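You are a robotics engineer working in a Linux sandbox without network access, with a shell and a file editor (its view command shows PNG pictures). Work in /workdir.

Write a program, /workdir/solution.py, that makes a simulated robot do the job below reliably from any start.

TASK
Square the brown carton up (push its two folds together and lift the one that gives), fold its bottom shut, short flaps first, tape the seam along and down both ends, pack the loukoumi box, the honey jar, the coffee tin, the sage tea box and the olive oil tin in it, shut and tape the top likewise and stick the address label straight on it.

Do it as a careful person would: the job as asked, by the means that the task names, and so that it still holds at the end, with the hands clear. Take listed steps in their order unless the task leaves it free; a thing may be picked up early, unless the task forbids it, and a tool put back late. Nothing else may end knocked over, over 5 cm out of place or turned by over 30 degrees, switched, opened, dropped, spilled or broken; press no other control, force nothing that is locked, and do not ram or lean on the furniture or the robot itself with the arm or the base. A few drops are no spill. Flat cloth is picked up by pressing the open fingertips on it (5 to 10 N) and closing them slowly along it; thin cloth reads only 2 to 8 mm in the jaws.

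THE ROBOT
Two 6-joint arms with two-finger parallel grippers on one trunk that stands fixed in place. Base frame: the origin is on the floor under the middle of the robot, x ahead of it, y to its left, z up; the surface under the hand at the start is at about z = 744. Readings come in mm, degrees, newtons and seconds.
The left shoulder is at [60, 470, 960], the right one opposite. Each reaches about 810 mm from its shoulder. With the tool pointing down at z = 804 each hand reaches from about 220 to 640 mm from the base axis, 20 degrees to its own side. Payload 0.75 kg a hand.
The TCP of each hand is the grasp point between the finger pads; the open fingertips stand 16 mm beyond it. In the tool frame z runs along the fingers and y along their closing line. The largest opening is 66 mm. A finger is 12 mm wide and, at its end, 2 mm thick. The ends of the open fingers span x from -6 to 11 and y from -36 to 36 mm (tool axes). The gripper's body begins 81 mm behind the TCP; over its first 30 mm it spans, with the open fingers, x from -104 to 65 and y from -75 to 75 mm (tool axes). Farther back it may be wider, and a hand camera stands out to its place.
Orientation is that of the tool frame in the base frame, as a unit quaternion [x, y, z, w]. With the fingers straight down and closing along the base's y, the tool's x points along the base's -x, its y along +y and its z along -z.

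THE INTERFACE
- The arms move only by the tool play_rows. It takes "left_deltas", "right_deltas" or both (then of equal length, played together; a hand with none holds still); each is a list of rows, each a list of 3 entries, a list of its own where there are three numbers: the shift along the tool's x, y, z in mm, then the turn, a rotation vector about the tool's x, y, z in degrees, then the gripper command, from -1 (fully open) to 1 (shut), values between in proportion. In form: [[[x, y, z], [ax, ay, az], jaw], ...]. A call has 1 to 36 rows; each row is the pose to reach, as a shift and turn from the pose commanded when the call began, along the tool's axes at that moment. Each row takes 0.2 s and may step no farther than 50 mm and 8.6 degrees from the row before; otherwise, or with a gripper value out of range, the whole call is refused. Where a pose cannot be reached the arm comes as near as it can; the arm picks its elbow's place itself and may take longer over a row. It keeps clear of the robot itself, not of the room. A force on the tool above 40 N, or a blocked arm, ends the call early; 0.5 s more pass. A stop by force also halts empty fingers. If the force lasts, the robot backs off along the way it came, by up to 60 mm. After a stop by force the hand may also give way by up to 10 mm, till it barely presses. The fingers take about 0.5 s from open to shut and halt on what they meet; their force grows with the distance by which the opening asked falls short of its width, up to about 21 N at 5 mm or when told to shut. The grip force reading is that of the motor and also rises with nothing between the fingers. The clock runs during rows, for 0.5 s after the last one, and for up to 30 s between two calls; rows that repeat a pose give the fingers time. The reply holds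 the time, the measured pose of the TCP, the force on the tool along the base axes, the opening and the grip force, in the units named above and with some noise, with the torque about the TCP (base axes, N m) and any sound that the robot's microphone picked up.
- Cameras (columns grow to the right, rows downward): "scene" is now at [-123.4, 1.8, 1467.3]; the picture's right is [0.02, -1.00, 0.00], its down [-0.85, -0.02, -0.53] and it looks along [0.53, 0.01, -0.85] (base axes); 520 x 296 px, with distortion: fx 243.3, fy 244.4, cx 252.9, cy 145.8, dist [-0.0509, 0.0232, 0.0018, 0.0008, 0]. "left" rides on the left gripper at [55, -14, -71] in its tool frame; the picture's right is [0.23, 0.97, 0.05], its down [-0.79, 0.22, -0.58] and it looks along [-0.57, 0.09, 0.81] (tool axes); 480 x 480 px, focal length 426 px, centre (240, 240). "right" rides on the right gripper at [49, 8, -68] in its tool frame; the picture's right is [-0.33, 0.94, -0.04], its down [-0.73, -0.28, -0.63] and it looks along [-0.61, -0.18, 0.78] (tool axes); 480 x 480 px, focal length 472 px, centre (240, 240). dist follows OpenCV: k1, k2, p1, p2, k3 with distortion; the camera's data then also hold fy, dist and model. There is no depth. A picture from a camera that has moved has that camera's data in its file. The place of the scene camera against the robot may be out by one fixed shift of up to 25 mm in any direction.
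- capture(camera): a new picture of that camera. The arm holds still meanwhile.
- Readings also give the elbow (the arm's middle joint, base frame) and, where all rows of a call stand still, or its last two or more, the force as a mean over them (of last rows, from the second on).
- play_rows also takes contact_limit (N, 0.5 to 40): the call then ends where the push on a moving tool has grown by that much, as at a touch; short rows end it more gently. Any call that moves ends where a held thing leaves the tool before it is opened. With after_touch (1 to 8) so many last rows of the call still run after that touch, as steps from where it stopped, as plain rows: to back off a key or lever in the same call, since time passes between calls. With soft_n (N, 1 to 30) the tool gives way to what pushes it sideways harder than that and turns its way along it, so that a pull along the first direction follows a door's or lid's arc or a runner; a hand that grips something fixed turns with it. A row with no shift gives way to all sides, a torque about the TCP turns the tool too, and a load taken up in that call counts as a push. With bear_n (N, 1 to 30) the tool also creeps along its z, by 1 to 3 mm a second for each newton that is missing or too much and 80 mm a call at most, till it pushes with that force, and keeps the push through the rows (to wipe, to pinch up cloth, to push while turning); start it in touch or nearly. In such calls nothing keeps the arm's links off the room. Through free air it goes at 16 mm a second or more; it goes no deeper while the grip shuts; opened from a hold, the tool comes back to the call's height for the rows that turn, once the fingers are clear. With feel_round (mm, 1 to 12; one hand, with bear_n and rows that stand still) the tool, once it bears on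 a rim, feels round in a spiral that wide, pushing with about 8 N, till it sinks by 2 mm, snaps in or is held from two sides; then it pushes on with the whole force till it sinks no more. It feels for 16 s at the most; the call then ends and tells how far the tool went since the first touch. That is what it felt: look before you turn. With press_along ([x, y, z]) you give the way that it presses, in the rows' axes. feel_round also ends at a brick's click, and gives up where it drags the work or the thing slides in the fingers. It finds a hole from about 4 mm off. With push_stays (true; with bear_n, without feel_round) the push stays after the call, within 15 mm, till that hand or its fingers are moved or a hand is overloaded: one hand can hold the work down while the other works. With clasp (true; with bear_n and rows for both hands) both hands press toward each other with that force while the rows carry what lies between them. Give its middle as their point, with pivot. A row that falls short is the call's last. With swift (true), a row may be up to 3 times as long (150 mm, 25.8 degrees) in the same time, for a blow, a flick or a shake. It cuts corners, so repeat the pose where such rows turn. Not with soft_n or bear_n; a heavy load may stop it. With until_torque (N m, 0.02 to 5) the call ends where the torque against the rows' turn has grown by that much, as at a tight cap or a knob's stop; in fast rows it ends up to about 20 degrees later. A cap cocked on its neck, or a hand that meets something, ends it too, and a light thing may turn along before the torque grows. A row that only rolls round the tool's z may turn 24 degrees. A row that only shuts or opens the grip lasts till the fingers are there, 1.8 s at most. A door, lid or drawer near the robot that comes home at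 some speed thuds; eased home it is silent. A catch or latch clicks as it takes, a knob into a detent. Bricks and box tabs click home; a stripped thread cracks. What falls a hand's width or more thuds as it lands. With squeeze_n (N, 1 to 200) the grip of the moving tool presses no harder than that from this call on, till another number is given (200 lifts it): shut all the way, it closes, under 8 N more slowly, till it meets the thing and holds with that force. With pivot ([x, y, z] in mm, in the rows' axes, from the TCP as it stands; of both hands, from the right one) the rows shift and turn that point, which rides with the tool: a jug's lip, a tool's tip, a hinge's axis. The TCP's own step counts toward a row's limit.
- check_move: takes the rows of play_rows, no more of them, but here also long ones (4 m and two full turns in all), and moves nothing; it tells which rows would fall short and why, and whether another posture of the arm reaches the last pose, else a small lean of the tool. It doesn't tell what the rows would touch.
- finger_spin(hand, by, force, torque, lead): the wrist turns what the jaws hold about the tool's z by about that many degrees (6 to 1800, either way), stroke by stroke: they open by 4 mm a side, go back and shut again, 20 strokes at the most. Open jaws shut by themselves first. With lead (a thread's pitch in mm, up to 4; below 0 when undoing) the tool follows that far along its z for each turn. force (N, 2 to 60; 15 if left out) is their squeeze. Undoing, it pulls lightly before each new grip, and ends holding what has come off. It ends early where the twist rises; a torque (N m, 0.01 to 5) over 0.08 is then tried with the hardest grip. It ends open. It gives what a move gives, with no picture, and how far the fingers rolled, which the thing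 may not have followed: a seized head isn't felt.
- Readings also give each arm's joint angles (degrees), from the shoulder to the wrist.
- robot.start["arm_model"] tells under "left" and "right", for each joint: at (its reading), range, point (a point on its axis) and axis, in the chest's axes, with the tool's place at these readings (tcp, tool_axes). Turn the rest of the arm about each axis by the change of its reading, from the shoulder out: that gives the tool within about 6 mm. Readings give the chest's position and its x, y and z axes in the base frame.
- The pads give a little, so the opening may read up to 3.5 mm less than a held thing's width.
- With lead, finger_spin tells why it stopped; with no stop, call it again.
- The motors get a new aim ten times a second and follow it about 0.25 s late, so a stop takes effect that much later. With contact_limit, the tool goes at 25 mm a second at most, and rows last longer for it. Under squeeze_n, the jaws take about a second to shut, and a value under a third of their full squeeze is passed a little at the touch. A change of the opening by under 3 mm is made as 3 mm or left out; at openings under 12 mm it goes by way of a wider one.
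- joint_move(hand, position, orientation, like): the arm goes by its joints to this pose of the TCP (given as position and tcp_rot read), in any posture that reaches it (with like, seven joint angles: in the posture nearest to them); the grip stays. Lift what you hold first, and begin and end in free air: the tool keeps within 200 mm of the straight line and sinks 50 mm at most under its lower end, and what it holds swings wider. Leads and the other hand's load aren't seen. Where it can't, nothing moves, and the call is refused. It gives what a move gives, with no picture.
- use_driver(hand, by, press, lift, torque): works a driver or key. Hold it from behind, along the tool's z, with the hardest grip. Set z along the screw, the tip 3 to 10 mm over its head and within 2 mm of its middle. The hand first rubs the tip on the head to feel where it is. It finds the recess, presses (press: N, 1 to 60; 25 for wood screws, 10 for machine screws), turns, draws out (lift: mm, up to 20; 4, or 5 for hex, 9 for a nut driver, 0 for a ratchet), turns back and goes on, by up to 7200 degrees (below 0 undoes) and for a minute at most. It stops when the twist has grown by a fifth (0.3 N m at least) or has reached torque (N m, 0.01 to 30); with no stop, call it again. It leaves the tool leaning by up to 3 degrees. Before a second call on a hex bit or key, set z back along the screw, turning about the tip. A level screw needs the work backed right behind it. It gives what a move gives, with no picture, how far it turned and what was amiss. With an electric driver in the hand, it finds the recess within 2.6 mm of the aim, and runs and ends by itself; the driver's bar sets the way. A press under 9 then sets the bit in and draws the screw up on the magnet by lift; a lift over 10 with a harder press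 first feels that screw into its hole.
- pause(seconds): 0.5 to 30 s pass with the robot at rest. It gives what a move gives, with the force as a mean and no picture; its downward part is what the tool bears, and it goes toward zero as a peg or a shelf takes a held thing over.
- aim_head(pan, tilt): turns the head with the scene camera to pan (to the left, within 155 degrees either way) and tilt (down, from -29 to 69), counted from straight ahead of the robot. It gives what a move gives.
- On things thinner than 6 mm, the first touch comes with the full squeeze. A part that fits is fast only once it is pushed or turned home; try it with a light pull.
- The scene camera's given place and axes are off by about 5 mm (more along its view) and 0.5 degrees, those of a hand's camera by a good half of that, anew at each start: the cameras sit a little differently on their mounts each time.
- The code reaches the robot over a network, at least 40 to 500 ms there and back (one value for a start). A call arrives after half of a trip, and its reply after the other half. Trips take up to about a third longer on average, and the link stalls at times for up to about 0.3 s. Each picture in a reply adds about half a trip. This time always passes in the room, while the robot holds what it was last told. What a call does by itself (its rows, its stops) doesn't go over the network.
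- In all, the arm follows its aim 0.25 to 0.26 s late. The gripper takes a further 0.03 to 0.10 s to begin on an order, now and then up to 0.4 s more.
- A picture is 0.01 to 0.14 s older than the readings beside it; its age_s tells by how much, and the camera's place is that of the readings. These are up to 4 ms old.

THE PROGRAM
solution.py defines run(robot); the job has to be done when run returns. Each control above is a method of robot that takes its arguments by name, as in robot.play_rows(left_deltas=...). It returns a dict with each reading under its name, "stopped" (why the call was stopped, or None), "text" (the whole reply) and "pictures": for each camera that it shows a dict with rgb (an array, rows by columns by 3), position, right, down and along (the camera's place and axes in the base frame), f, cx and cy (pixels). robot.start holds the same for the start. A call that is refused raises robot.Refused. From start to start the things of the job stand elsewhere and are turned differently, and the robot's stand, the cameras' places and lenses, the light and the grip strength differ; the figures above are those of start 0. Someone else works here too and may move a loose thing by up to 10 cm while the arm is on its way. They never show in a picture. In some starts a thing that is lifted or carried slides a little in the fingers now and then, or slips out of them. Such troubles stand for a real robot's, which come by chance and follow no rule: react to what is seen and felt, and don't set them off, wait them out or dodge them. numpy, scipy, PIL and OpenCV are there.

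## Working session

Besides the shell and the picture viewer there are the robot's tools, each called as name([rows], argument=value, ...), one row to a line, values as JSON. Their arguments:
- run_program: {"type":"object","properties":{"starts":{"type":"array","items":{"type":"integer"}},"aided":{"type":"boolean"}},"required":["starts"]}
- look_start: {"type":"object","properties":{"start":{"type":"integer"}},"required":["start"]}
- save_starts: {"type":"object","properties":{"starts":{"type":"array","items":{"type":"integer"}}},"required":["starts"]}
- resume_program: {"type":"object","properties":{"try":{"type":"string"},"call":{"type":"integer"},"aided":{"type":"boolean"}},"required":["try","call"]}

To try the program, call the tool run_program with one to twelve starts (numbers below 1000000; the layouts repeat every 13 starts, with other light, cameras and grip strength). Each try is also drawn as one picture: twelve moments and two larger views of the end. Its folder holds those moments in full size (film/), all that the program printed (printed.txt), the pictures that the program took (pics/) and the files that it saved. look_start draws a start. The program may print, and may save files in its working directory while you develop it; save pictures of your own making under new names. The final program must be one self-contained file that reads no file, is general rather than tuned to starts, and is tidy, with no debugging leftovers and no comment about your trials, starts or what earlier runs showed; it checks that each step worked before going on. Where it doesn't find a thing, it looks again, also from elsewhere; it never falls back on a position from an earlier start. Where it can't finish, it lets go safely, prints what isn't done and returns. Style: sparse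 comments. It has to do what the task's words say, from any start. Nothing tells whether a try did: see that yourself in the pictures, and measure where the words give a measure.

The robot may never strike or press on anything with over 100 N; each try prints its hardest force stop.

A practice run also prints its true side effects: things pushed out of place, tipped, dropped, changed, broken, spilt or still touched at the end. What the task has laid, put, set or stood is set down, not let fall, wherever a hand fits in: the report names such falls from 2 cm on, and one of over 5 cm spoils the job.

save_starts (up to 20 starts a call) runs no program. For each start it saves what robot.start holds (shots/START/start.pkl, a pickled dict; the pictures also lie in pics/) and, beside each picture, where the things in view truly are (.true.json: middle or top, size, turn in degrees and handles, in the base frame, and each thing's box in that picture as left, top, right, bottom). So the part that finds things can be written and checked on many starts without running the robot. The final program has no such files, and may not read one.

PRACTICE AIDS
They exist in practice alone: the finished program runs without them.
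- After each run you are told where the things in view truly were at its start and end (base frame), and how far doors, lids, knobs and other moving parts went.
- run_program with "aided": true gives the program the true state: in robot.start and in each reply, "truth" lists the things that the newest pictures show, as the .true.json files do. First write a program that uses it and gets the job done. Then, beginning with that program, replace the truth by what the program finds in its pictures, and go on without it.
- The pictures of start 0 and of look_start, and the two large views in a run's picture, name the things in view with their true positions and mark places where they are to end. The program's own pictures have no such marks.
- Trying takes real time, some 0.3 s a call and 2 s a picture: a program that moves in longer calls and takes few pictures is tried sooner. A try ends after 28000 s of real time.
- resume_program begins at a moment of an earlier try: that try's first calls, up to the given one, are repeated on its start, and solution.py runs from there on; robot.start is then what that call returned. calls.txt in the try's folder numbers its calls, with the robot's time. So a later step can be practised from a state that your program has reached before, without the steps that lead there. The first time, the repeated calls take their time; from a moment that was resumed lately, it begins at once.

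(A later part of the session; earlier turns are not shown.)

```bash
cd /workdir && cat src/kin.py src/calib.py src/motion.py
```

```text
import re
from contextlib import suppress
from copy import copy
from itertools import product

import cv2
import numpy as np
from scipy.optimize import least_squares
from scipy.spatial.transform import Rotation

X, Y, Z = np.eye(3)
SIDE = {"left": 1.0, "right": -1.0}


def vec(*a):
    return np.array(a, float)


def unit(v):
    v = np.asarray(v, float)
    return v / np.linalg.norm(v)


def norm(v):
    return float(np.linalg.norm(v))


def rot(axis, deg):
    return Rotation.from_rotvec(unit(axis) * np.radians(deg)).as_matrix()


def expm(v):
    return Rotation.from_rotvec(np.radians(v)).as_matrix()


def logm(R):
    return np.degrees(Rotation.from_matrix(R).as_rotvec())


def wrap(a, period=360.0):
    return (a + period / 2) % period - period / 2


def heading(v):
    return float(np.degrees(np.arctan2(v[1], v[0])))


def sind(a):
    return np.sin(np.radians(a))


def cosd(a):
    return np.cos(np.radians(a))


def frame(z, x=None, y=None):
    """Tool axes from the fingers' direction and a hint for one other axis."""
    z = unit(z)
    if x is not None:
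        y = unit(np.cross(z, x))
    x = unit(np.cross(y, z))
    return np.column_stack([x, np.cross(z, x), z])


UPPER, CRANK, FORE, HAND = 305.94, 11.31, 300.0, 200.0
LIMITS = np.array([[-175, 175], [-104, 70], [20, 170], [-175, 175], [-105, 126], [-175, 175]], float)


def shoulder(hand):
    return vec(60, 470 * SIDE[hand], 960)


def plane_turn(a, i, j):
    c, s = cosd(a), sind(a)
    R = np.zeros(np.shape(a) + (3, 3))
    R[..., i, i], R[..., i, j], R[..., j, i], R[..., j, j], R[..., 3 - i - j, 3 - i - j] = c, -s, s, c, 1
    return R


def turn_y(a):
    return plane_turn(a, 2, 0)


def turn_z(a):
    return plane_turn(a, 0, 1)


def chain(hand, q):
    """Elbow, wrist, TCP and tool axes at the six joint angles q, or at a whole array of such."""
    s, q = SIDE[hand], np.moveaxis(q, -1, 0)
    R = turn_z(-s * q[0])
    elbow = shoulder(hand) + UPPER * (R @ turn_y(q[1] + CRANK))[..., 2]
    R = R @ turn_y(q[1] + q[2])
    wrist = elbow + FORE * R[..., 2]
    R = R @ turn_z(-s * q[3]) @ turn_y(q[4]) @ turn_z(-s * q[5])
    return elbow, wrist, wrist + HAND * R[..., 2], R


def postures(hand, p, R):
    """The two elbow-up postures for a pose; out of reach, the elbow comes out straight."""
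    s = SIDE[hand]
    w = p - HAND * R[..., 2] - shoulder(hand)
    d = np.linalg.norm(w, axis=-1)
    az = np.degrees(np.arctan2(w[..., 1], w[..., 0]))
    bend = np.degrees(np.arccos(np.clip((d * d - UPPER ** 2 - FORE ** 2) / (2 * UPPER * FORE), -1, 1)))
    lift = np.degrees(np.arccos(w[..., 2] / d) - np.arcsin(np.clip(FORE * sind(bend) / d, -1, 1)))
    W = np.swapaxes(turn_z(az) @ turn_y(lift + bend), -1, -2) @ R
    b = np.degrees(np.arccos(np.clip(W[..., 2, 2], -1, 1)))
    a = np.degrees(np.arctan2(W[..., 1, 2], W[..., 0, 2]))
    c = np.degrees(np.arctan2(W[..., 2, 1], -W[..., 2, 0]))
    return np.array([np.stack([-s * az, lift - CRANK, bend + CRANK, wrap(-s * (a + k)), sign * b, wrap(-s * (c + k))], -1)
                     for k, sign in ((0, 1), (180, -1))])


def margin(q):
    return np.minimum(q - LIMITS[:, 0], LIMITS[:, 1] - q).min(-1)


def jacobian(hand, q):
    """TCP shift (mm) and turn (degrees) for one degree of each joint."""
    s = SIDE[hand]
    elbow, wrist, p, R = chain(hand, q)
    across = turn_z(-s * q[0])[:, 1]
    fore = (wrist - elbow) / FORE
    axes = np.array([-s * Z, across, across, -s * fore, rot(fore, -s * q[3]) @ across, -s * R[:, 2]])
    points = np.array([shoulder(hand), shoulder(hand), elbow, wrist, wrist, wrist])
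    return np.vstack([np.radians(np.cross(axes, p - points)).T, axes.T])


def torques(hand, q, point, force):
    """Joint torques (N m) of a force that acts on the tool at this point."""
    J = jacobian(hand, q)
    return (np.degrees(J[:3]).T @ force + J[3:].T @ np.cross(point - chain(hand, q)[2], force)) / 1000


def own_weight(hand, q):
    elbow, wrist, _, R = chain(hand, q)
    t = torques(hand, q, wrist + R @ vec(-12, 0, 80), -7.85 * Z)
    t[:3] += torques(hand, q, 0.4 * elbow + 0.6 * wrist, -7.35 * Z)[:3]
    t[:2] += torques(hand, q, 0.3 * shoulder(hand) + 0.7 * elbow, -7.85 * Z)[:2]
    return t


# ---------------------------------------------------------------- calibration

# Joint zeros, shoulder shift, bending of three joints, camera shift and camera turn.
SPREAD = vec(1, .5, .6, 2.5, 1.5, 3, 2.5, 2.5, 2, .15, .25, .25, 2, 2, 3, .25, .25, .25)


def joint_error(trim, weight):
    return trim[:6] + np.r_[0, 0, trim[9:12], 0] * weight


class View:
    """A picture and the pose of its camera."""

    def __init__(self, picture, arm=None):
        self.rgb = np.ascontiguousarray(picture["rgb"], np.uint8)
        self.focal = vec(picture["f"], picture.get("fy", picture["f"]))
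        self.centre = vec(picture["cx"], picture["cy"]) - 0.5
        self.dist = picture.get("dist")
        self.p = vec(*picture["position"])
        self.R = Rotation.from_matrix(np.column_stack([picture[k] for k in ("right", "down", "along")])).as_matrix()
        self.free = np.ones(self.rgb.shape[:2], bool)
        self.hand, self.told = arm and arm.name, (self.p, self.R)
        self.tones, self.maps = None, {}
        if arm:
            self.q, self.weight = arm.q.copy(), own_weight(arm.name, arm.q)
            _, _, p, R = chain(arm.name, arm.q)
            self.mount = arm.mount
            gap = np.r_[self.p - self.R @ self.mount[1].T @ self.mount[0] - p, logm(self.R @ self.mount[1].T @ R.T)]
            self.q += joint_step(arm.name, arm.q, gap)
            self.place(arm.trim)

    def place(self, trim):
        if not self.hand:
            self.p, self.R = self.told[0] + trim[:3], expm(trim[3:]) @ self.told[1]
            return self
        _, _, p, R = chain(self.hand, self.q + joint_error(trim, self.weight))
        self.p = p + trim[6:9] + R @ (self.mount[0] + trim[12:15])
        self.R = R @ expm(trim[15:18]) @ self.mount[1]
        return self

    def project(self, points):
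        q = (np.atleast_2d(points) - self.p) @ self.R
        u = q[:, :2] / np.maximum(q[:, 2:], 1.0)
        if self.dist is not None:
            k1, k2, p1, p2 = self.dist[:4]
            a, b = np.clip(u, -2, 2).T
            r = a * a + b * b
            k = 1 + k1 * r + k2 * r * r
            u = np.column_stack([a * k + 2 * p1 * a * b + p2 * (r + 2 * a * a),
                                 b * k + 2 * p2 * a * b + p1 * (r + 2 * b * b)])
        return u * self.focal + self.centre

    def rays(self, pixels):
        u = (np.atleast_2d(pixels) - self.centre) / self.focal
        if self.dist is not None:
            u = cv2.undistortPoints(u[:, None], np.eye(3), np.asarray(self.dist, float))[:, 0]
        return np.column_stack([u, np.ones(len(u))]) @ self.R.T

    def on_level(self, pixels, z):
        d = self.rays(pixels)
        return self.p + d * ((z - self.p[2]) / np.minimum(d[:, 2:], -1e-3))


def joint_step(hand, q, gap):
    scale = vec(1, 1, 1, 2, 2, 2)
    J = jacobian(hand, q) * scale[:, None]
    return np.linalg.solve(J.T @ J + 0.3 * np.eye(6), J.T @ (gap * scale))


def feature_tracks(views):
    sift = cv2.SIFT_create(1200, contrastThreshold=0.015)
    spots, codes = [], []
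    for v in views:
        keys, d = sift.detectAndCompute(cv2.cvtColor(v.rgb, cv2.COLOR_RGB2GRAY), v.free.astype(np.uint8))
        d = np.zeros((0, 128), np.float32) if d is None else d
        spots.append(np.array([k.pt for k in keys]).reshape(-1, 2) - 0.25)
        codes.append(np.sqrt(d / (d.sum(1, keepdims=True) + 1e-6)))
    parent = {}

    def root(x):
        while parent.setdefault(x, x) != x:
            x = parent[x]
        return x

    for i, a in enumerate(views):
        for j, b in enumerate(views[:i]):
            if min(len(codes[i]), len(codes[j])) < 15:
                continue
            alike = codes[i] @ codes[j].T
            rows = np.arange(len(alike))
            best = np.argpartition(-alike, 1, axis=1)[:, :2]
            d = np.sqrt(np.maximum(2 - 2 * alike[rows[:, None], best], 0))
            ok = (d[:, 0] < 0.78 * d[:, 1]) & (alike.argmax(0)[best[:, 0]] == rows)
            if ok.sum() < 15:
                continue
            ia, ib = rows[ok], best[ok, 0]
            _, good = cv2.findEssentialMat((spots[i][ia] - a.centre) / a.focal, (spots[j][ib] - b.centre) / b.focal,
                                           np.eye(3), cv2.RANSAC, 0.999, 0.003)
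            if good is not None and good.sum() >= 13:
                for x, y in zip(ia[good[:, 0] > 0], ib[good[:, 0] > 0]):
                    parent[root((i, x))] = root((j, y))
    tracks = {}
    for x in list(parent):
        tracks.setdefault(root(x), []).append((x[0], spots[x[0]][x[1]]))
    return [t for t in tracks.values() if len({i for i, _ in t}) == len(t)]


def adjust(views, tracks):
    """Bundle adjustment of both arms' trims; also gives their covariance and the points seen."""
    points, seen = [], []
    for track in tracks:
        rays = [(views[i].p, unit(views[i].rays(u)[0])) for i, u in track]
        A = sum(np.eye(3) - np.outer(d, d) for _, d in rays) + 0.004 * np.eye(3)
        x = np.linalg.solve(A, sum(p - d * (d @ p) for p, d in rays) + 0.004 * (rays[0][0] + 700 * rays[0][1]))
        if all(unit(x - p) @ d > cosd(9) and norm(x - p) > 130 for p, d in rays):
            seen += [(i, len(points), *u) for i, u in track]
            points.append(x)
    if len(points) < 100:
        return None
    points, seen = np.array(points), np.array(seen)
    I, J = seen[:, 0].astype(int), seen[:, 1].astype(int)
    focal, centre = np.array([v.focal for v in views])[I], np.array([v.centre for v in views])[I]
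    n = len(SPREAD)
    is_right = np.array([v.hand == "right" for v in views])
    trims, prior = np.zeros((2, n)), np.tile(SPREAD ** -2, 2)

    def poses(t):
        placed = [v.place(t[int(r)]) for v, r in zip(views, is_right)]
        return np.array([v.p for v in placed])[I], np.array([v.R for v in placed])[I]

    def misses(pose, pts):
        q = np.einsum("ni,nij->nj", pts[J] - pose[0], pose[1])
        return q[:, :2] / np.maximum(q[:, 2:], 20) * focal + centre - seen[:, 2:]

    for turn in range(26):
        pose = poses(trims)
        r = misses(pose, points)
        w = (max(1.0, 30 * 0.8 ** turn) ** 2 + (r ** 2).sum(1))[:, None] ** -0.5
        A = np.stack([(misses(poses(trims + 1e-3 * e), points) - r) * w for e in np.eye(n)], 2) * 1e3
        A = np.concatenate([A * ~is_right[I, None, None], A * is_right[I, None, None]], 2)
        B = np.stack([(misses(pose, points + 1e-3 * e) - r) * w for e in np.eye(3)], 2) * 1e3
        r = r * w
        H, W, g = np.zeros((len(points), 3, 3)), np.zeros((len(points), 3, 2 * n)), np.zeros((len(points), 3))
        np.add.at(H, J, B.transpose(0, 2, 1) @ B)
        np.add.at(W, J, B.transpose(0, 2, 1) @ A)
        np.add.at(g, J, np.einsum("nij,ni->nj", B, r))
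        H = np.linalg.inv(H + 1e-4 * np.trace(H, axis1=1, axis2=2)[:, None, None] * np.eye(3) + 1e-12 * np.eye(3))
        A, HW = A.reshape(-1, 2 * n), (H @ W).reshape(-1, 2 * n)
        S = A.T @ A - W.reshape(-1, 2 * n).T @ HW + np.diag(prior)
        step = -np.linalg.solve(S, A.T @ r.ravel() + prior * trims.ravel() - HW.T @ g.ravel())
        points = points - np.einsum("nij,nj->ni", H, g + W @ step)
        trims = trims + step.reshape(2, n)
    worst = np.zeros(len(points))
    np.maximum.at(worst, J, np.linalg.norm(misses(poses(trims), points), axis=1))
    return trims, np.linalg.inv(S), points[worst < 1.5]


# ---------------------------------------------------------------- motion

class Trouble(Exception):
    """A step did not work."""


def expect(holds, otherwise):
    if not holds:
        raise Trouble(otherwise)


SAG = vec(0, .17, .09, .75, .48, 1.5)          # degrees per N m of the arm's own weight
GIVE = vec(.7, .25, .2, .9, .7, 2.5)           # degrees per N m of outer load
RUB = vec(.12, .31, .39, .25, .25, .25)        # degrees by which a joint trails
RUB_LOAD = vec(0, .065, .03, 0, 0, 0)
OPEN, SHUT, TIP = -1.0, 1.0, 16.0
DOWN = frame(-Z, x=-X)
NO_PUSH = np.zeros(3)


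def jaw_for(width):
    return float(np.clip(1 - width / 33.0, -1, 1))


class Way:
    """A waypoint: the TCP's true pose, the jaw command and the force to exert there."""

    def __init__(self, p, R, jaw=None, push=NO_PUSH):
        self.p, self.R, self.jaw, self.push = np.asarray(p, float), R, jaw, np.asarray(push, float)


def tip_at(point, R, jaw=None, push=NO_PUSH):
    return Way(point - TIP * R[:, 2], R, jaw, push)


class Arm:
    def __init__(self, name, start):
        self.name, self.side = name, SIDE[name]
        self.trim = np.zeros(len(SPREAD))
        self.read(start)
        camera, R = View(start["pictures"][name]), Rotation.from_quat(start[name + "_tcp_rot"]).as_matrix()
        self.mount = R.T @ (camera.p - start[name + "_position"]), R.T @ camera.R
        self.aim, self.aim_q = Way(self.p, self.R, OPEN), self.q.copy()
        self.sent, self.gripped = None, False
        self.trail, self.bias, self.rub = np.zeros(6), np.zeros(6), RUB.copy()
        self.load, self.load_at, self.push_at, self.held = 0.0, np.zeros(3), np.zeros(3), []

    def read(self, reply):
        n = self.name
        q = np.delete(reply[n + "_joint angles"], 2)
        _, _, p, R = chain(n, q)
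        told = Rotation.from_quat(reply[n + "_tcp_rot"]).as_matrix()
        self.q = q + joint_step(n, q, np.r_[reply[n + "_position"] - p, logm(told @ R.T)])
        self.true_q = self.q + joint_error(self.trim, own_weight(n, self.q))
        _, _, p, self.R = chain(n, self.true_q)
        self.p = p + self.trim[6:9]
        self.tip = self.p + TIP * self.R[:, 2]
        self.force, self.width = vec(*reply[n + "_ft_force"]), reply[n + "_grip_width"]

    def solve(self, p, R, near=None, slack=1.0):
        """The posture for this pose that is nearest to near, if it is within the limits."""
        qs = postures(self.name, p - self.trim[6:9], R)
        if near is not None:
            qs = sorted(qs, key=lambda q: np.abs(wrap(q - near)).sum())[:1]
        qs = [q for q in qs if margin(q - self.trim[:6]) >= slack]
        return qs[0] if qs else None

    def learn(self, share):
        """Makes up from now on for a share of what the joints have just missed their aim by."""
        miss = np.clip(joint_step(self.name, self.q, np.r_[self.aim.p - self.p, logm(self.aim.R @ self.R.T)]), -1.2, 1.2)
        self.bias = np.clip(self.bias + share / 2 * miss, -1.2, 1.2)
        self.rub = np.clip(self.rub + share / 2 * miss * self.trail, 0, 1.5)

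    def command(self, q, way, trail):
        """The pose to ask for so that the soft joints come to rest at q."""
        weight = own_weight(self.name, q)
        outer = torques(self.name, q, way.p + way.R @ self.load_at, -self.load * Z)
        outer -= torques(self.name, q, way.p + way.R @ self.push_at, way.push)
        asked = q - joint_error(self.trim, weight) - SAG * weight - GIVE * outer + self.bias
        asked += (self.rub + RUB_LOAD * np.abs(weight + outer)) * trail
        return chain(self.name, np.clip(asked, LIMITS[:, 0] + 0.3, LIMITS[:, 1] - 0.3))[2:]


class Rig:
    def __init__(self, robot):
        self.robot = robot
        self.left, self.right = Arm("left", robot.start), Arm("right", robot.start)
        self.arms = (self.left, self.right)

    def call(self, name, **args):
        try:
            reply = getattr(self.robot, name)(**args)
        except self.robot.Refused as why:
            raise Trouble(f"{name} was refused: {why}")
        if "left_position" in reply:
            for arm in self.arms:
                arm.read(reply)
        return reply

    def jump(self, arm, p, R, q=None):
        """Goes by the joints, through free air."""
        q = arm.solve(p, R) if q is None else q
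        if q is None:
            raise Trouble(f"out of the {arm.name} hand's reach")
        way = Way(p, R, arm.aim.jaw)
        trail = np.clip(arm.trail + (q - arm.aim_q) / 0.15, -1, 1)
        self.send(arm, (way, q, trail, arm.command(q, way, trail)))

    def send(self, arm, row):
        _, q, _, (p, R) = row
        reply = self.call("joint_move", hand=arm.name, position=p.tolist(), like=np.insert(q, 2, 0).tolist(),
                          orientation=Rotation.from_matrix(R).as_quat().tolist())
        arm.aim, arm.aim_q, arm.trail, arm.sent = row
        self.check(reply, [arm])

    def resume(self, arm):
        if arm.sent is None:
            self.jump(arm, arm.aim.p, arm.aim.R, arm.aim_q)

    def check(self, reply, arms):
        why = reply["stopped"] or next((key for key in reply if "out of reach" in key), None)
        if why:
            for arm in arms:
                arm.aim, arm.aim_q, arm.sent = Way(arm.p, arm.R, arm.aim.jaw), arm.true_q, None
            raise Trouble(f"the arm was stopped: {why}")

    def move(self, arm, *ways, **how):
        self.move_both({arm: ways}, **how)

    def move_both(self, paths, step=25.0, turn=6.0, free=False, **options):
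        """Straight lines through the waypoints, which the hands reach together; free: they end touching nothing."""
        for arm in paths:
            self.resume(arm)
        rows = {arm: [(arm.aim, arm.aim_q, arm.trail, arm.sent)] for arm in paths}
        for k in range(max(map(len, paths.values()))):
            legs = {arm: (rows[arm][-1][0], ways[min(k, len(ways) - 1)]) for arm, ways in paths.items()}
            n = max(max(norm(b.p - a.p) / step, norm(logm(a.R.T @ b.R)) / turn, norm(b.push - a.push) / 3, 1)
                    for a, b in legs.values())
            n = int(np.ceil(n - 1e-6))
            for arm, (a, b) in legs.items():
                spin = logm(a.R.T @ b.R)
                for t in np.arange(1, n + 1) / n:
                    way = Way(a.p + t * (b.p - a.p), a.R @ expm(t * spin), a.jaw if b.jaw is None else b.jaw,
                              a.push + t * (b.push - a.push))
                    _, before, trail, _ = rows[arm][-1]
                    q = arm.solve(way.p, way.R, before)
                    if q is None or np.abs(q - before).max() > 45:
                        raise Trouble(f"out of the {arm.name} hand's reach")
                    trail = np.clip(trail + (q - before) / 0.15, -1, 1)
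                    rows[arm].append((way, q, trail, arm.command(q, way, trail)))
        self.play(rows, options)
        for arm in paths if free else ():
            arm.learn(0.85)

    def play(self, rows, options):
        k = 1
        while k < len(next(iter(rows.values()))):
            steps = [(r, r[k][3][0] - r[k - 1][3][0], logm(r[k - 1][3][1].T @ r[k][3][1])) for r in rows.values()]
            if all(norm(shift) < 48 and norm(turn) < 8.3 for _, shift, turn in steps):
                k += 1
                continue
            for r, shift, turn in steps:
                p, R = r[k - 1][3]
                r.insert(k, (*r[k][:3], (p + shift / 2, R @ expm(turn / 2))))
        total, first = len(next(iter(rows.values()))), 1
        while first < total:
            end = first + 1
            while end < min(total, first + 36) and all(
                    norm(logm(arm.sent[1].T @ r[end][3][1])) < 150 for arm, r in rows.items()):
                end += 1
            deltas = {}
            for arm, r in rows.items():
                p0, R0 = arm.sent
                deltas[arm.name + "_deltas"] = [[(R0.T @ (p - p0)).tolist(), logm(R0.T @ R).tolist(), way.jaw]
                                                for way, _, _, (p, R) in r[first:end]]
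            reply = self.call("play_rows", **deltas, **options)
            gave = re.search(r"row (\d+).*held thing left", reply["stopped"] or "")
            if gave and not any(arm.gripped for arm in rows):
                # A flap that gives way between the fingers ends the call like a lost load.
                end = min(end, first + int(gave[1]))
                for arm, r in rows.items():
                    self.send(arm, r[end - 1])
            else:
                for arm, r in rows.items():
                    arm.aim, arm.aim_q, arm.trail, arm.sent = r[end - 1]
                self.check(reply, rows)
            first = end

    def jaws(self, arm, jaw, rows=3, **options):
        arm.gripped = False
        self.move(arm, *[Way(arm.aim.p, arm.aim.R, jaw, arm.aim.push)] * rows, **options)

    def grasp(self, arm, name, width, slack, squeeze=200):
        self.jaws(arm, SHUT, 7, squeeze_n=squeeze)
        expect(abs(arm.width - width) < slack, f"missed the {name}")
        arm.gripped = True

    def look(self, arm=None):
        camera = arm.name if arm else "scene"
        return View(self.call("capture", camera=camera)["pictures"][camera], arm)
```

```bash
cd /workdir && cat src/plan.py src/carton.py src/job.py
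```

```text
# ---------------------------------------------------------------- planning

class Box:
    def __init__(self, p, R, size, touch=0.0):
        """touch: how far up from their tips the fingers may meet it."""
        self.p, self.R, self.half, self.touch = np.asarray(p, float), R, np.asarray(size, float) / 2, touch


def touched(boxes, depth=15.0):
    return [Box(b.p, b.R, 2 * b.half, depth) for b in boxes]


def distance(p, boxes):
    return np.min([np.linalg.norm(np.maximum(np.abs((p - b.p) @ b.R) - b.half, 0), axis=-1) for b in boxes], 0)


PLATFORM = Box((-150, 0, 730), np.eye(3), (670, 1470, 266))    # with the margin that the robot keeps from it
FINGER_LEVELS = vec(1, 8, 16, 25, 36, 48, 61, 78)
PALM = [(x, y, -86, 14) for x in (-10, 10) for y in (-62, -38, -13, 13, 38, 62)] + \
       [(x, y, z, 17) for x, z in ((-91, -112), (-72, -120)) for y in (-9, 9)] + \
       [(-48, 0, -125, 14), (-10, 0, -116, 32), (0, 0, -155, 36), (0, 0, -200, 30)]


def hand_balls(arm, width):
    """Balls that fill the hand and its load: tool-frame centre, radius and distance from the fingertips."""
    balls = []
    for h in FINGER_LEVELS:
        r, wide = min(1 + 0.15 * h, 10), 22 if h > 70 else 6 + 0.35 * h
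        balls += [(2 + x * (wide - r), y * (width / 2 + 0.1 * min(h, 61) + r), TIP - h, r, h)
                  for x in (-1, 1) for y in (-1, 1)]
    lens = arm.mount[0] - 11 * arm.mount[1][:, 2]
    rest = PALM + [(*lens, 15), (lens[0] - 20, lens[1], -86, 8)] + list(arm.held)
    return np.array(balls + [(*b, 999) for b in rest])


def arm_balls(arm, q, width):
    balls = hand_balls(arm, width)
    elbow, wrist, p, R = chain(arm.name, q)
    t = np.linspace(0.12, 1, 8)[:, None]
    elbow, wrist = elbow[..., None, :], wrist[..., None, :]
    centres = np.concatenate([p[..., None, :] + balls[:, :3] @ np.swapaxes(R, -1, -2), wrist + t * (elbow - wrist),
                              elbow + t[:6:2] * (shoulder(arm.name) - elbow)], -2)
    return centres + arm.trim[6:9], np.r_[balls[:, 3], [30] * 7, [45] * 4], np.r_[balls[:, 4], [999] * 11]


def leaning(tilt, toward, roll=0):
    """Tool axes: fingers tilted from straight down toward a heading, camera below them when not rolled."""
    return turn_z(toward) @ turn_y(180 - tilt) @ turn_z(roll)


def back(way, by, up=0.0, jaw=None):
    return Way(way.p - by * way.R[:, 2] + up * Z, way.R, jaw)


class Planner(Rig):
    def __init__(self, robot):
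        super().__init__(robot)
        self.table, self.room = None, {}
        self.random = np.random.default_rng(0)

    def other(self, arm):
        return self.left if arm is self.right else self.right

    def obstacles(self):
        return sum(self.room.values(), [PLATFORM])

    def clearance(self, arm, q, boxes=(), width=None, mate=None):
        """The least gap between the arm at the postures q and the room, these boxes and the other arm."""
        c, r, level = arm_balls(arm, q, arm.width if width is None else width)
        c = c.astype(np.float32)
        gap = (c[..., 2] - r - self.table)[..., level > 30].min(-1)
        for b in [*self.obstacles(), *boxes]:
            d = np.abs((c - b.p.astype(np.float32)) @ b.R.astype(np.float32)) - b.half.astype(np.float32)
            out = np.maximum(d, 0)
            d = np.sqrt(np.einsum("...i,...i", out, out)) - r
            gap = np.minimum(gap, d[..., level > b.touch].min(-1))
        if mate is not False:
            other = self.other(arm)
            mate_q, mate_width = mate or (other.aim_q, other.width)
            k, s, _ = arm_balls(other, mate_q, mate_width)
            c, r, k, s = c[..., 8:, :], r[8:], k[..., 8:, :].astype(np.float32), s[8:]
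            d = (c * c).sum(-1)[..., None] + (k * k).sum(-1)[..., None, :] - 2 * c @ np.swapaxes(k, -1, -2)
            gap = np.minimum(gap, ((np.sqrt(np.abs(d)) - s).min(-1) - r).min(-1) - 12)
        return gap

    def choose(self, arm, options, boxes=(), width=None, costs=0.0, room=15.0, least=2.0, mate=None, here=False):
        """The best of several paths of equal length, and its postures.

        boxes may hold one list for each waypoint; with here, the path goes on from the arm's present posture."""
        expect(options, f"no place for the {arm.name} hand")
        p, R = np.array([[w.p for w in o] for o in options]), np.array([[w.R for w in o] for o in options])
        q = postures(arm.name, p - arm.trim[6:9], R)
        run = np.concatenate([np.broadcast_to(arm.aim_q, q[:, :, :1].shape), q], 2)
        steps = np.abs(np.diff(run, axis=2)).max(-1)
        slack, bent, elbow = margin(q - arm.trim[:6]).min(-1), np.abs(q[..., 4]).min(-1), q[..., 2].min(-1)
        score = 0.5 * np.minimum(slack - 10, 0) + 0.3 * np.minimum(bent - 25, 0) + 0.3 * np.minimum(elbow - 50, 0)
        score -= costs + 0.01 * steps.sum(-1) + 0.01 * np.abs(q[..., 3]).max(-1)
        score[(slack < 2.5) | (bent < 8) | (steps[..., 0 if here else 1:].max(-1, initial=0) > 75)] = -np.inf
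        order = np.argsort(-score, axis=None)
        score, q = score.ravel(), q.reshape(-1, *q.shape[2:])
        order, best, nearest = order[np.isfinite(score[order])], (-np.inf, None), -np.inf
        for first in range(0, len(order), 40):
            batch = order[first:first + 40]
            if score[batch[0]] <= best[0]:
                break
            if len(boxes) and isinstance(boxes[0], list):
                mates = [mate and (np.atleast_2d(mate[0])[min(k, len(np.atleast_2d(mate[0])) - 1)], mate[1])
                         for k in range(len(boxes))]
                gap = np.min([self.clearance(arm, q[batch, k], b, width, mates[k]) for k, b in enumerate(boxes)], 0)
            else:
                gap = self.clearance(arm, q[batch], boxes, width, mate).min(-1)
            total = np.where(gap >= least, score[batch] + np.minimum(gap - room, 0), -np.inf)
            nearest = max(nearest, gap.max())
            if total.max() > best[0]:
                best = total.max(), batch[total.argmax()], gap[total.argmax()]
        if best[1] is None:
            raise Trouble(f"no room for the {arm.name} hand ({nearest:.0f} mm)")
        self.rating = best[0], best[2]
        return options[best[1] % len(options)], q[best[1]]

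    def route(self, arm, goal, boxes, width):
        """Postures that lead to the goal without a collision."""
        start = arm.aim_q
        ends = self.clearance(arm, np.array([start, goal]), boxes, width)

        def filled(corners):
            legs = [np.linspace(a, b, int(np.abs(b - a) @ vec(.6, .6, .5, .2, .25, .15)) + 2)[1:]
                    for a, b in zip(corners, corners[1:])]
            return np.vstack([start, *legs])

        def passable(path, room):
            if np.abs(np.diff(path[:, 3]))[np.abs(path[1:, 4]) < 10].sum() > 25:
                return False
            k = np.arange(len(path))
            need = np.minimum(room, np.minimum(ends[0] - 2 + 1.5 * k, ends[1] - 2 + 1.5 * k[::-1]))
            return all((self.clearance(arm, path[part], boxes, width) >= need[part]).all()
                       for part in (k[2::6], k[k % 6 != 2]))

        for room in (25.0, 12.0):
            tries = [[start, goal]]
            for n in range(500):
                size = self.random.uniform(0.2, 1.5)
                shift = size * (self.random.normal(size=6) * vec(15, 15, 18, 25, 30, 25) + vec(-6, -18, 0, 0, 0, 0))
                shares = ([0.5], [0.1, 0.9], [0.15], [0.85], [0.0, 1.0])[n % 5]
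                vias = [start + (goal - start) * np.clip(t + 0.2 * self.random.normal(size=6), 0, 1) + shift
                        for t in shares]
                tries.append([start, *np.clip(vias, LIMITS[:, 0] + 8, LIMITS[:, 1] - 8), goal])
            tries.sort(key=lambda c: np.linalg.norm(np.diff(c, axis=0) * vec(2, 2, 2, 1, 1, .6), axis=1).sum())
            for corners in tries:
                if passable(filled(corners), room):
                    return corners
        raise Trouble(f"no free way for the {arm.name} arm")

    def travel(self, arm, goal, boxes=(), jaw=None, pace=1.0):
        """Goes to a posture by the joints, around what is in the way."""
        self.resume(arm)
        jaw = arm.aim.jaw if jaw is None else jaw
        corners = self.route(arm, goal, boxes, max(arm.width, 33 * (1 - jaw)))
        rows = [(arm.aim, arm.aim_q, arm.trail, arm.sent)]
        for a, b in zip(corners, corners[1:]):
            _, _, p, R = chain(arm.name, np.linspace(a, b, 21))
            turn = max(norm(logm(u.T @ v)) for u, v in zip(R, R[1:]))
            n = max(20 * np.linalg.norm(np.diff(p, axis=0), axis=1).max() / 35, 20 * turn / 5.8, np.abs(b - a).max() / 9)
            for q in np.linspace(a, b, int(n / pace) + 2)[1:]:
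                _, _, p, R = chain(arm.name, q)
                way = Way(p + arm.trim[6:9], R, jaw)
                trail = np.clip(rows[-1][2] + (q - rows[-1][1]) / 0.15, -1, 1)
                rows.append((way, q, trail, arm.command(q, way, trail)))
        self.play({arm: rows}, {})
        if np.abs(arm.true_q - goal).max() > 30 or norm(arm.p - arm.aim.p) > 8 or norm(logm(arm.R.T @ arm.aim.R)) > 2.5:
            self.jump(arm, arm.aim.p, arm.aim.R, goal)
        arm.learn(0.5)

    def approach(self, arm, options, boxes=(), jaw=None, **how):
        """Chooses a path and goes to its beginning; gives the rest of it."""
        ways, q = self.choose(arm, options, boxes, None if jaw is None else 33 * (1 - jaw), **how)
        self.travel(arm, q[0], boxes[0] if len(boxes) and isinstance(boxes[0], list) else boxes, jaw)
        return ways[1:]

    def start_both(self, plans, boxes, jaw):
        """Brings both hands to the beginnings of their paths; gives the rest of these."""
        for arm, (_, q) in plans.items():
            if self.clearance(arm, q[0]) < min(15, self.clearance(arm, q[0], mate=False)) and arm is self.left:
                self.park(self.right, boxes)
            self.travel(arm, q[0], boxes, jaw)
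        return {arm: ways[1:] for arm, (ways, _) in plans.items()}

    def park(self, arm, boxes=(), jaw=None):
        self.approach(arm, [[Way(vec(330, 480 * arm.side, 1040), DOWN)]], boxes, jaw)

    def peek(self, arm, eye, target, boxes=()):
        """A picture of the target from about this place."""
        options, costs = [], []
        inward = unit((shoulder(arm.name) - eye) * [1, 1, 0])
        for shift in (0, 40, 80, 130, 200):
            for rise in (0, 50, -50):
                at = eye + shift * inward + rise * Z
                for roll in range(0, 360, 20):
                    R = frame(target - at, x=vec(.3, .9, .1)) @ turn_z(roll) @ arm.mount[1].T
                    options.append([Way(at - R @ arm.mount[0], R)])
                    costs.append(0.15 * (shift + abs(rise)))
        self.approach(arm, options, boxes, None if arm.held else OPEN, costs=np.array(costs), room=35, least=15)
        return self.look(arm)


# ---------------------------------------------------------------- the carton

LONG, SHORT, FLAP, BOARD = 240.0, 160.0, 81.0, 4.0
FRONT, RIGHT, BACK, LEFT = range(4)
HEAD, FOOT = -1, 1


class Carton:
    """p is the front wall's middle; the axes run to the right, from head to foot and toward the back wall.

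    The head is the end that is being worked on: first the bottom, then the top."""

    def __init__(self, p, R, opening, flaps=None):
        self.p, self.R, self.opening = np.asarray(p, float), R, opening
        self.flaps = dict(flaps or {(wall, end): 0.0 for wall in range(4) for end in (HEAD, FOOT)})

    def but(self, flaps=None, opening=None):
        return Carton(self.p, self.R, self.opening if opening is None else opening, {**self.flaps, **(flaps or {})})

    def moved(self, middle, turn=np.eye(3)):
        return Carton(middle + turn @ (self.p - self.middle), turn @ self.R, self.opening, self.flaps)

    def half_turned(self):
        """The same carton, with its walls named from the other side."""
        return Carton(self.p + SHORT * self.across, self.R * [-1, 1, -1], self.opening,
                      {((wall + 2) % 4, end): f for (wall, end), f in self.flaps.items()})

    def upended(self):
        """The same carton, with its other end named the head."""
        return Carton(self.p + SHORT * self.across, self.R * [1, -1, -1], 180 - self.opening,
                      {((2 - wall) % 4, -end): f for (wall, end), f in self.flaps.items()})

    @property
    def yaw(self):
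        return heading(self.R[:, 0])

    @property
    def stand(self):
        """The height of its middle when it stands on its foot."""
        return 52.5 if self.flaps[FRONT, FOOT] > 45 else 131.5

    @property
    def across(self):
        return self.R @ vec(cosd(self.opening), 0, sind(self.opening))

    @property
    def middle(self):
        return self.p + SHORT / 2 * self.across

    def wall(self, wall):
        """The middle of a wall's inner face, the way along it, its outward normal, its length and its height."""
        a, d = self.R[:, 0], self.across
        along = (a, d, -a, -d)[wall]
        p = self.middle + (-SHORT * d, LONG * a, SHORT * d, -LONG * a)[wall] / 2
        return p, along, np.cross(self.R[:, 1], along), (LONG, SHORT)[wall % 2], (101.0, 93.0)[wall % 2]

    def flap(self, wall, end, angle=None):
        """The middle of a flap's crease, the way along the crease, the way to its edge and its outward normal."""
        p, along, out, _, height = self.wall(wall)
        f, up = self.flaps[wall, end] if angle is None else angle, end * self.R[:, 1]
        return p + BOARD / 2 * out + height / 2 * up, along, up * cosd(f) - out * sind(f), out * cosd(f) + up * sind(f)

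    def boards(self):
        boards = {}
        for wall in range(4):
            p, along, out, length, height = self.wall(wall)
            boards[wall] = Box(p + BOARD / 2 * out, np.column_stack([along, self.R[:, 1], out]), (length, height, BOARD))
            for end in (HEAD, FOOT):
                p, along, way, out = self.flap(wall, end)
                boards[wall, end] = Box(p + FLAP / 2 * way, np.column_stack([along, way, out]),
                                        (length - 8, FLAP, BOARD))
        return boards

    def boxes(self, *touch, depth=15.0):
        return [Box(b.p, b.R, 2 * b.half, depth * (key in touch)) for key, b in self.boards().items()]


class Thing:
    """p is its middle; its length lies along yaw."""

    def __init__(self, name, p, yaw, size):
        self.name, self.p, self.yaw, self.size = name, np.asarray(p, float), yaw, np.asarray(size, float)
        self.round = name in ("honey jar", "coffee tin")

    def at(self, p, yaw):
        return Thing(self.name, p, yaw, self.size)

    def box(self):
        return Box(self.p, turn_z(self.yaw), self.size * (vec(.9, .9, 1) if self.round else 1))


class Job(Labelling):
    def best_place(self, places, steps, fair):
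        """Of these cartons, each with a cost, the one at which the steps can be done best."""
        best = -np.inf, None
        for cost, c in sorted(places, key=lambda place: place[0])[:70]:
            if best[0] > fair - cost:
                break
            with suppress(Trouble):
                rehearsal = Rehearsal(self, c)
                steps(rehearsal)
                best = max(best, (rehearsal.merit - cost, c), key=lambda b: b[0])
        self.rating = best
        return best[1]

    def free_slide(self, goal):
        """Whether the carton can be slid there without meeting anything."""
        c = self.carton
        rim = np.vstack([b.p + (grid((-1, -.5, 0, .5, 1), (-1, 0, 1), [0]) * b.half) @ b.R.T for b in c.boxes()]) - c.middle
        path = np.array([c.middle + t * (goal.middle - c.middle) + rim @ turn_z(t * wrap(goal.yaw - c.yaw)).T
                         for t in np.linspace(0, 1, 5)])
        gaps = np.array([distance(path, [b]).min(1) for b in self.obstacles()])
        return (gaps >= np.minimum(gaps[:, :1] - 1, 18)).all()

    def place_for_squaring(self):
        c, places = self.carton, []
        for dx, dy, yaw in product(range(-140, 141, 35), range(-140, 141, 35), (c.yaw, -82, -92, -102)):
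            k = c.moved(c.middle + vec(dx, dy, 0), turn_z(yaw - c.yaw))
            stretch = norm(k.p - 120 * k.R[:, 0] - shoulder("left"))
            if stretch < 720 and all(self.table_at(k.p + k.R @ vec(s, -55, 0)) > 8 for s in (-130, 80, 290)) and self.free_slide(k):
                away = np.hypot(dx, dy) + 3 * abs(yaw - c.yaw)
                places.append((1.5 * (away > 0) + 0.015 * away + 0.05 * max(stretch - 640, 0) + 0.1 * abs(yaw + 92), k))
        return self.best_place(places, lambda job: (job.unfold(), job.lock()), -13)


class Rehearsal(Job):
    """Plans the steps without moving, to rate a place for the carton."""

    def __init__(self, job, carton):
        vars(self).update(vars(job), carton=carton, room=dict(job.room), things=dict(job.things), merit=0.0, ratings={})
        self.left, self.right = self.arms = copy(job.left), copy(job.right)
        for arm in self.arms:
            self.travel(arm, arm.solve(vec(330, 480 * arm.side, 1040), DOWN))

    def choose(self, *args, **how):
        ways, q = super().choose(*args, **how)
        self.ratings[tuple(q[0])] = self.rating[0]
        return ways, q

    def travel(self, arm, goal, boxes=(), jaw=None, pace=1.0):
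        self.merit += self.ratings.get(tuple(goal), 0)
        _, _, p, R = chain(arm.name, goal)
        self.play({arm: [(Way(p + arm.trim[6:9], R, arm.aim.jaw if jaw is None else jaw), goal, arm.trail, (p, R))]}, {})

    def play(self, rows, options):
        for arm, r in rows.items():
            arm.aim, arm.aim_q, arm.trail, arm.sent = r[-1]
            arm.p, arm.R, arm.width = arm.aim.p, arm.aim.R, 33 * (1 - arm.aim.jaw)

    def grasp(self, arm, *args):
        self.jaws(arm, SHUT)

    def see_carton(self, *args, **how):
        return self.carton

    def see_thing(self, name):
        return self.note(self.things[name])

    def confirm(self, arm, thing):
        return np.zeros(3)

    def see_gun(self):
        pass

    spy = see_gun
```

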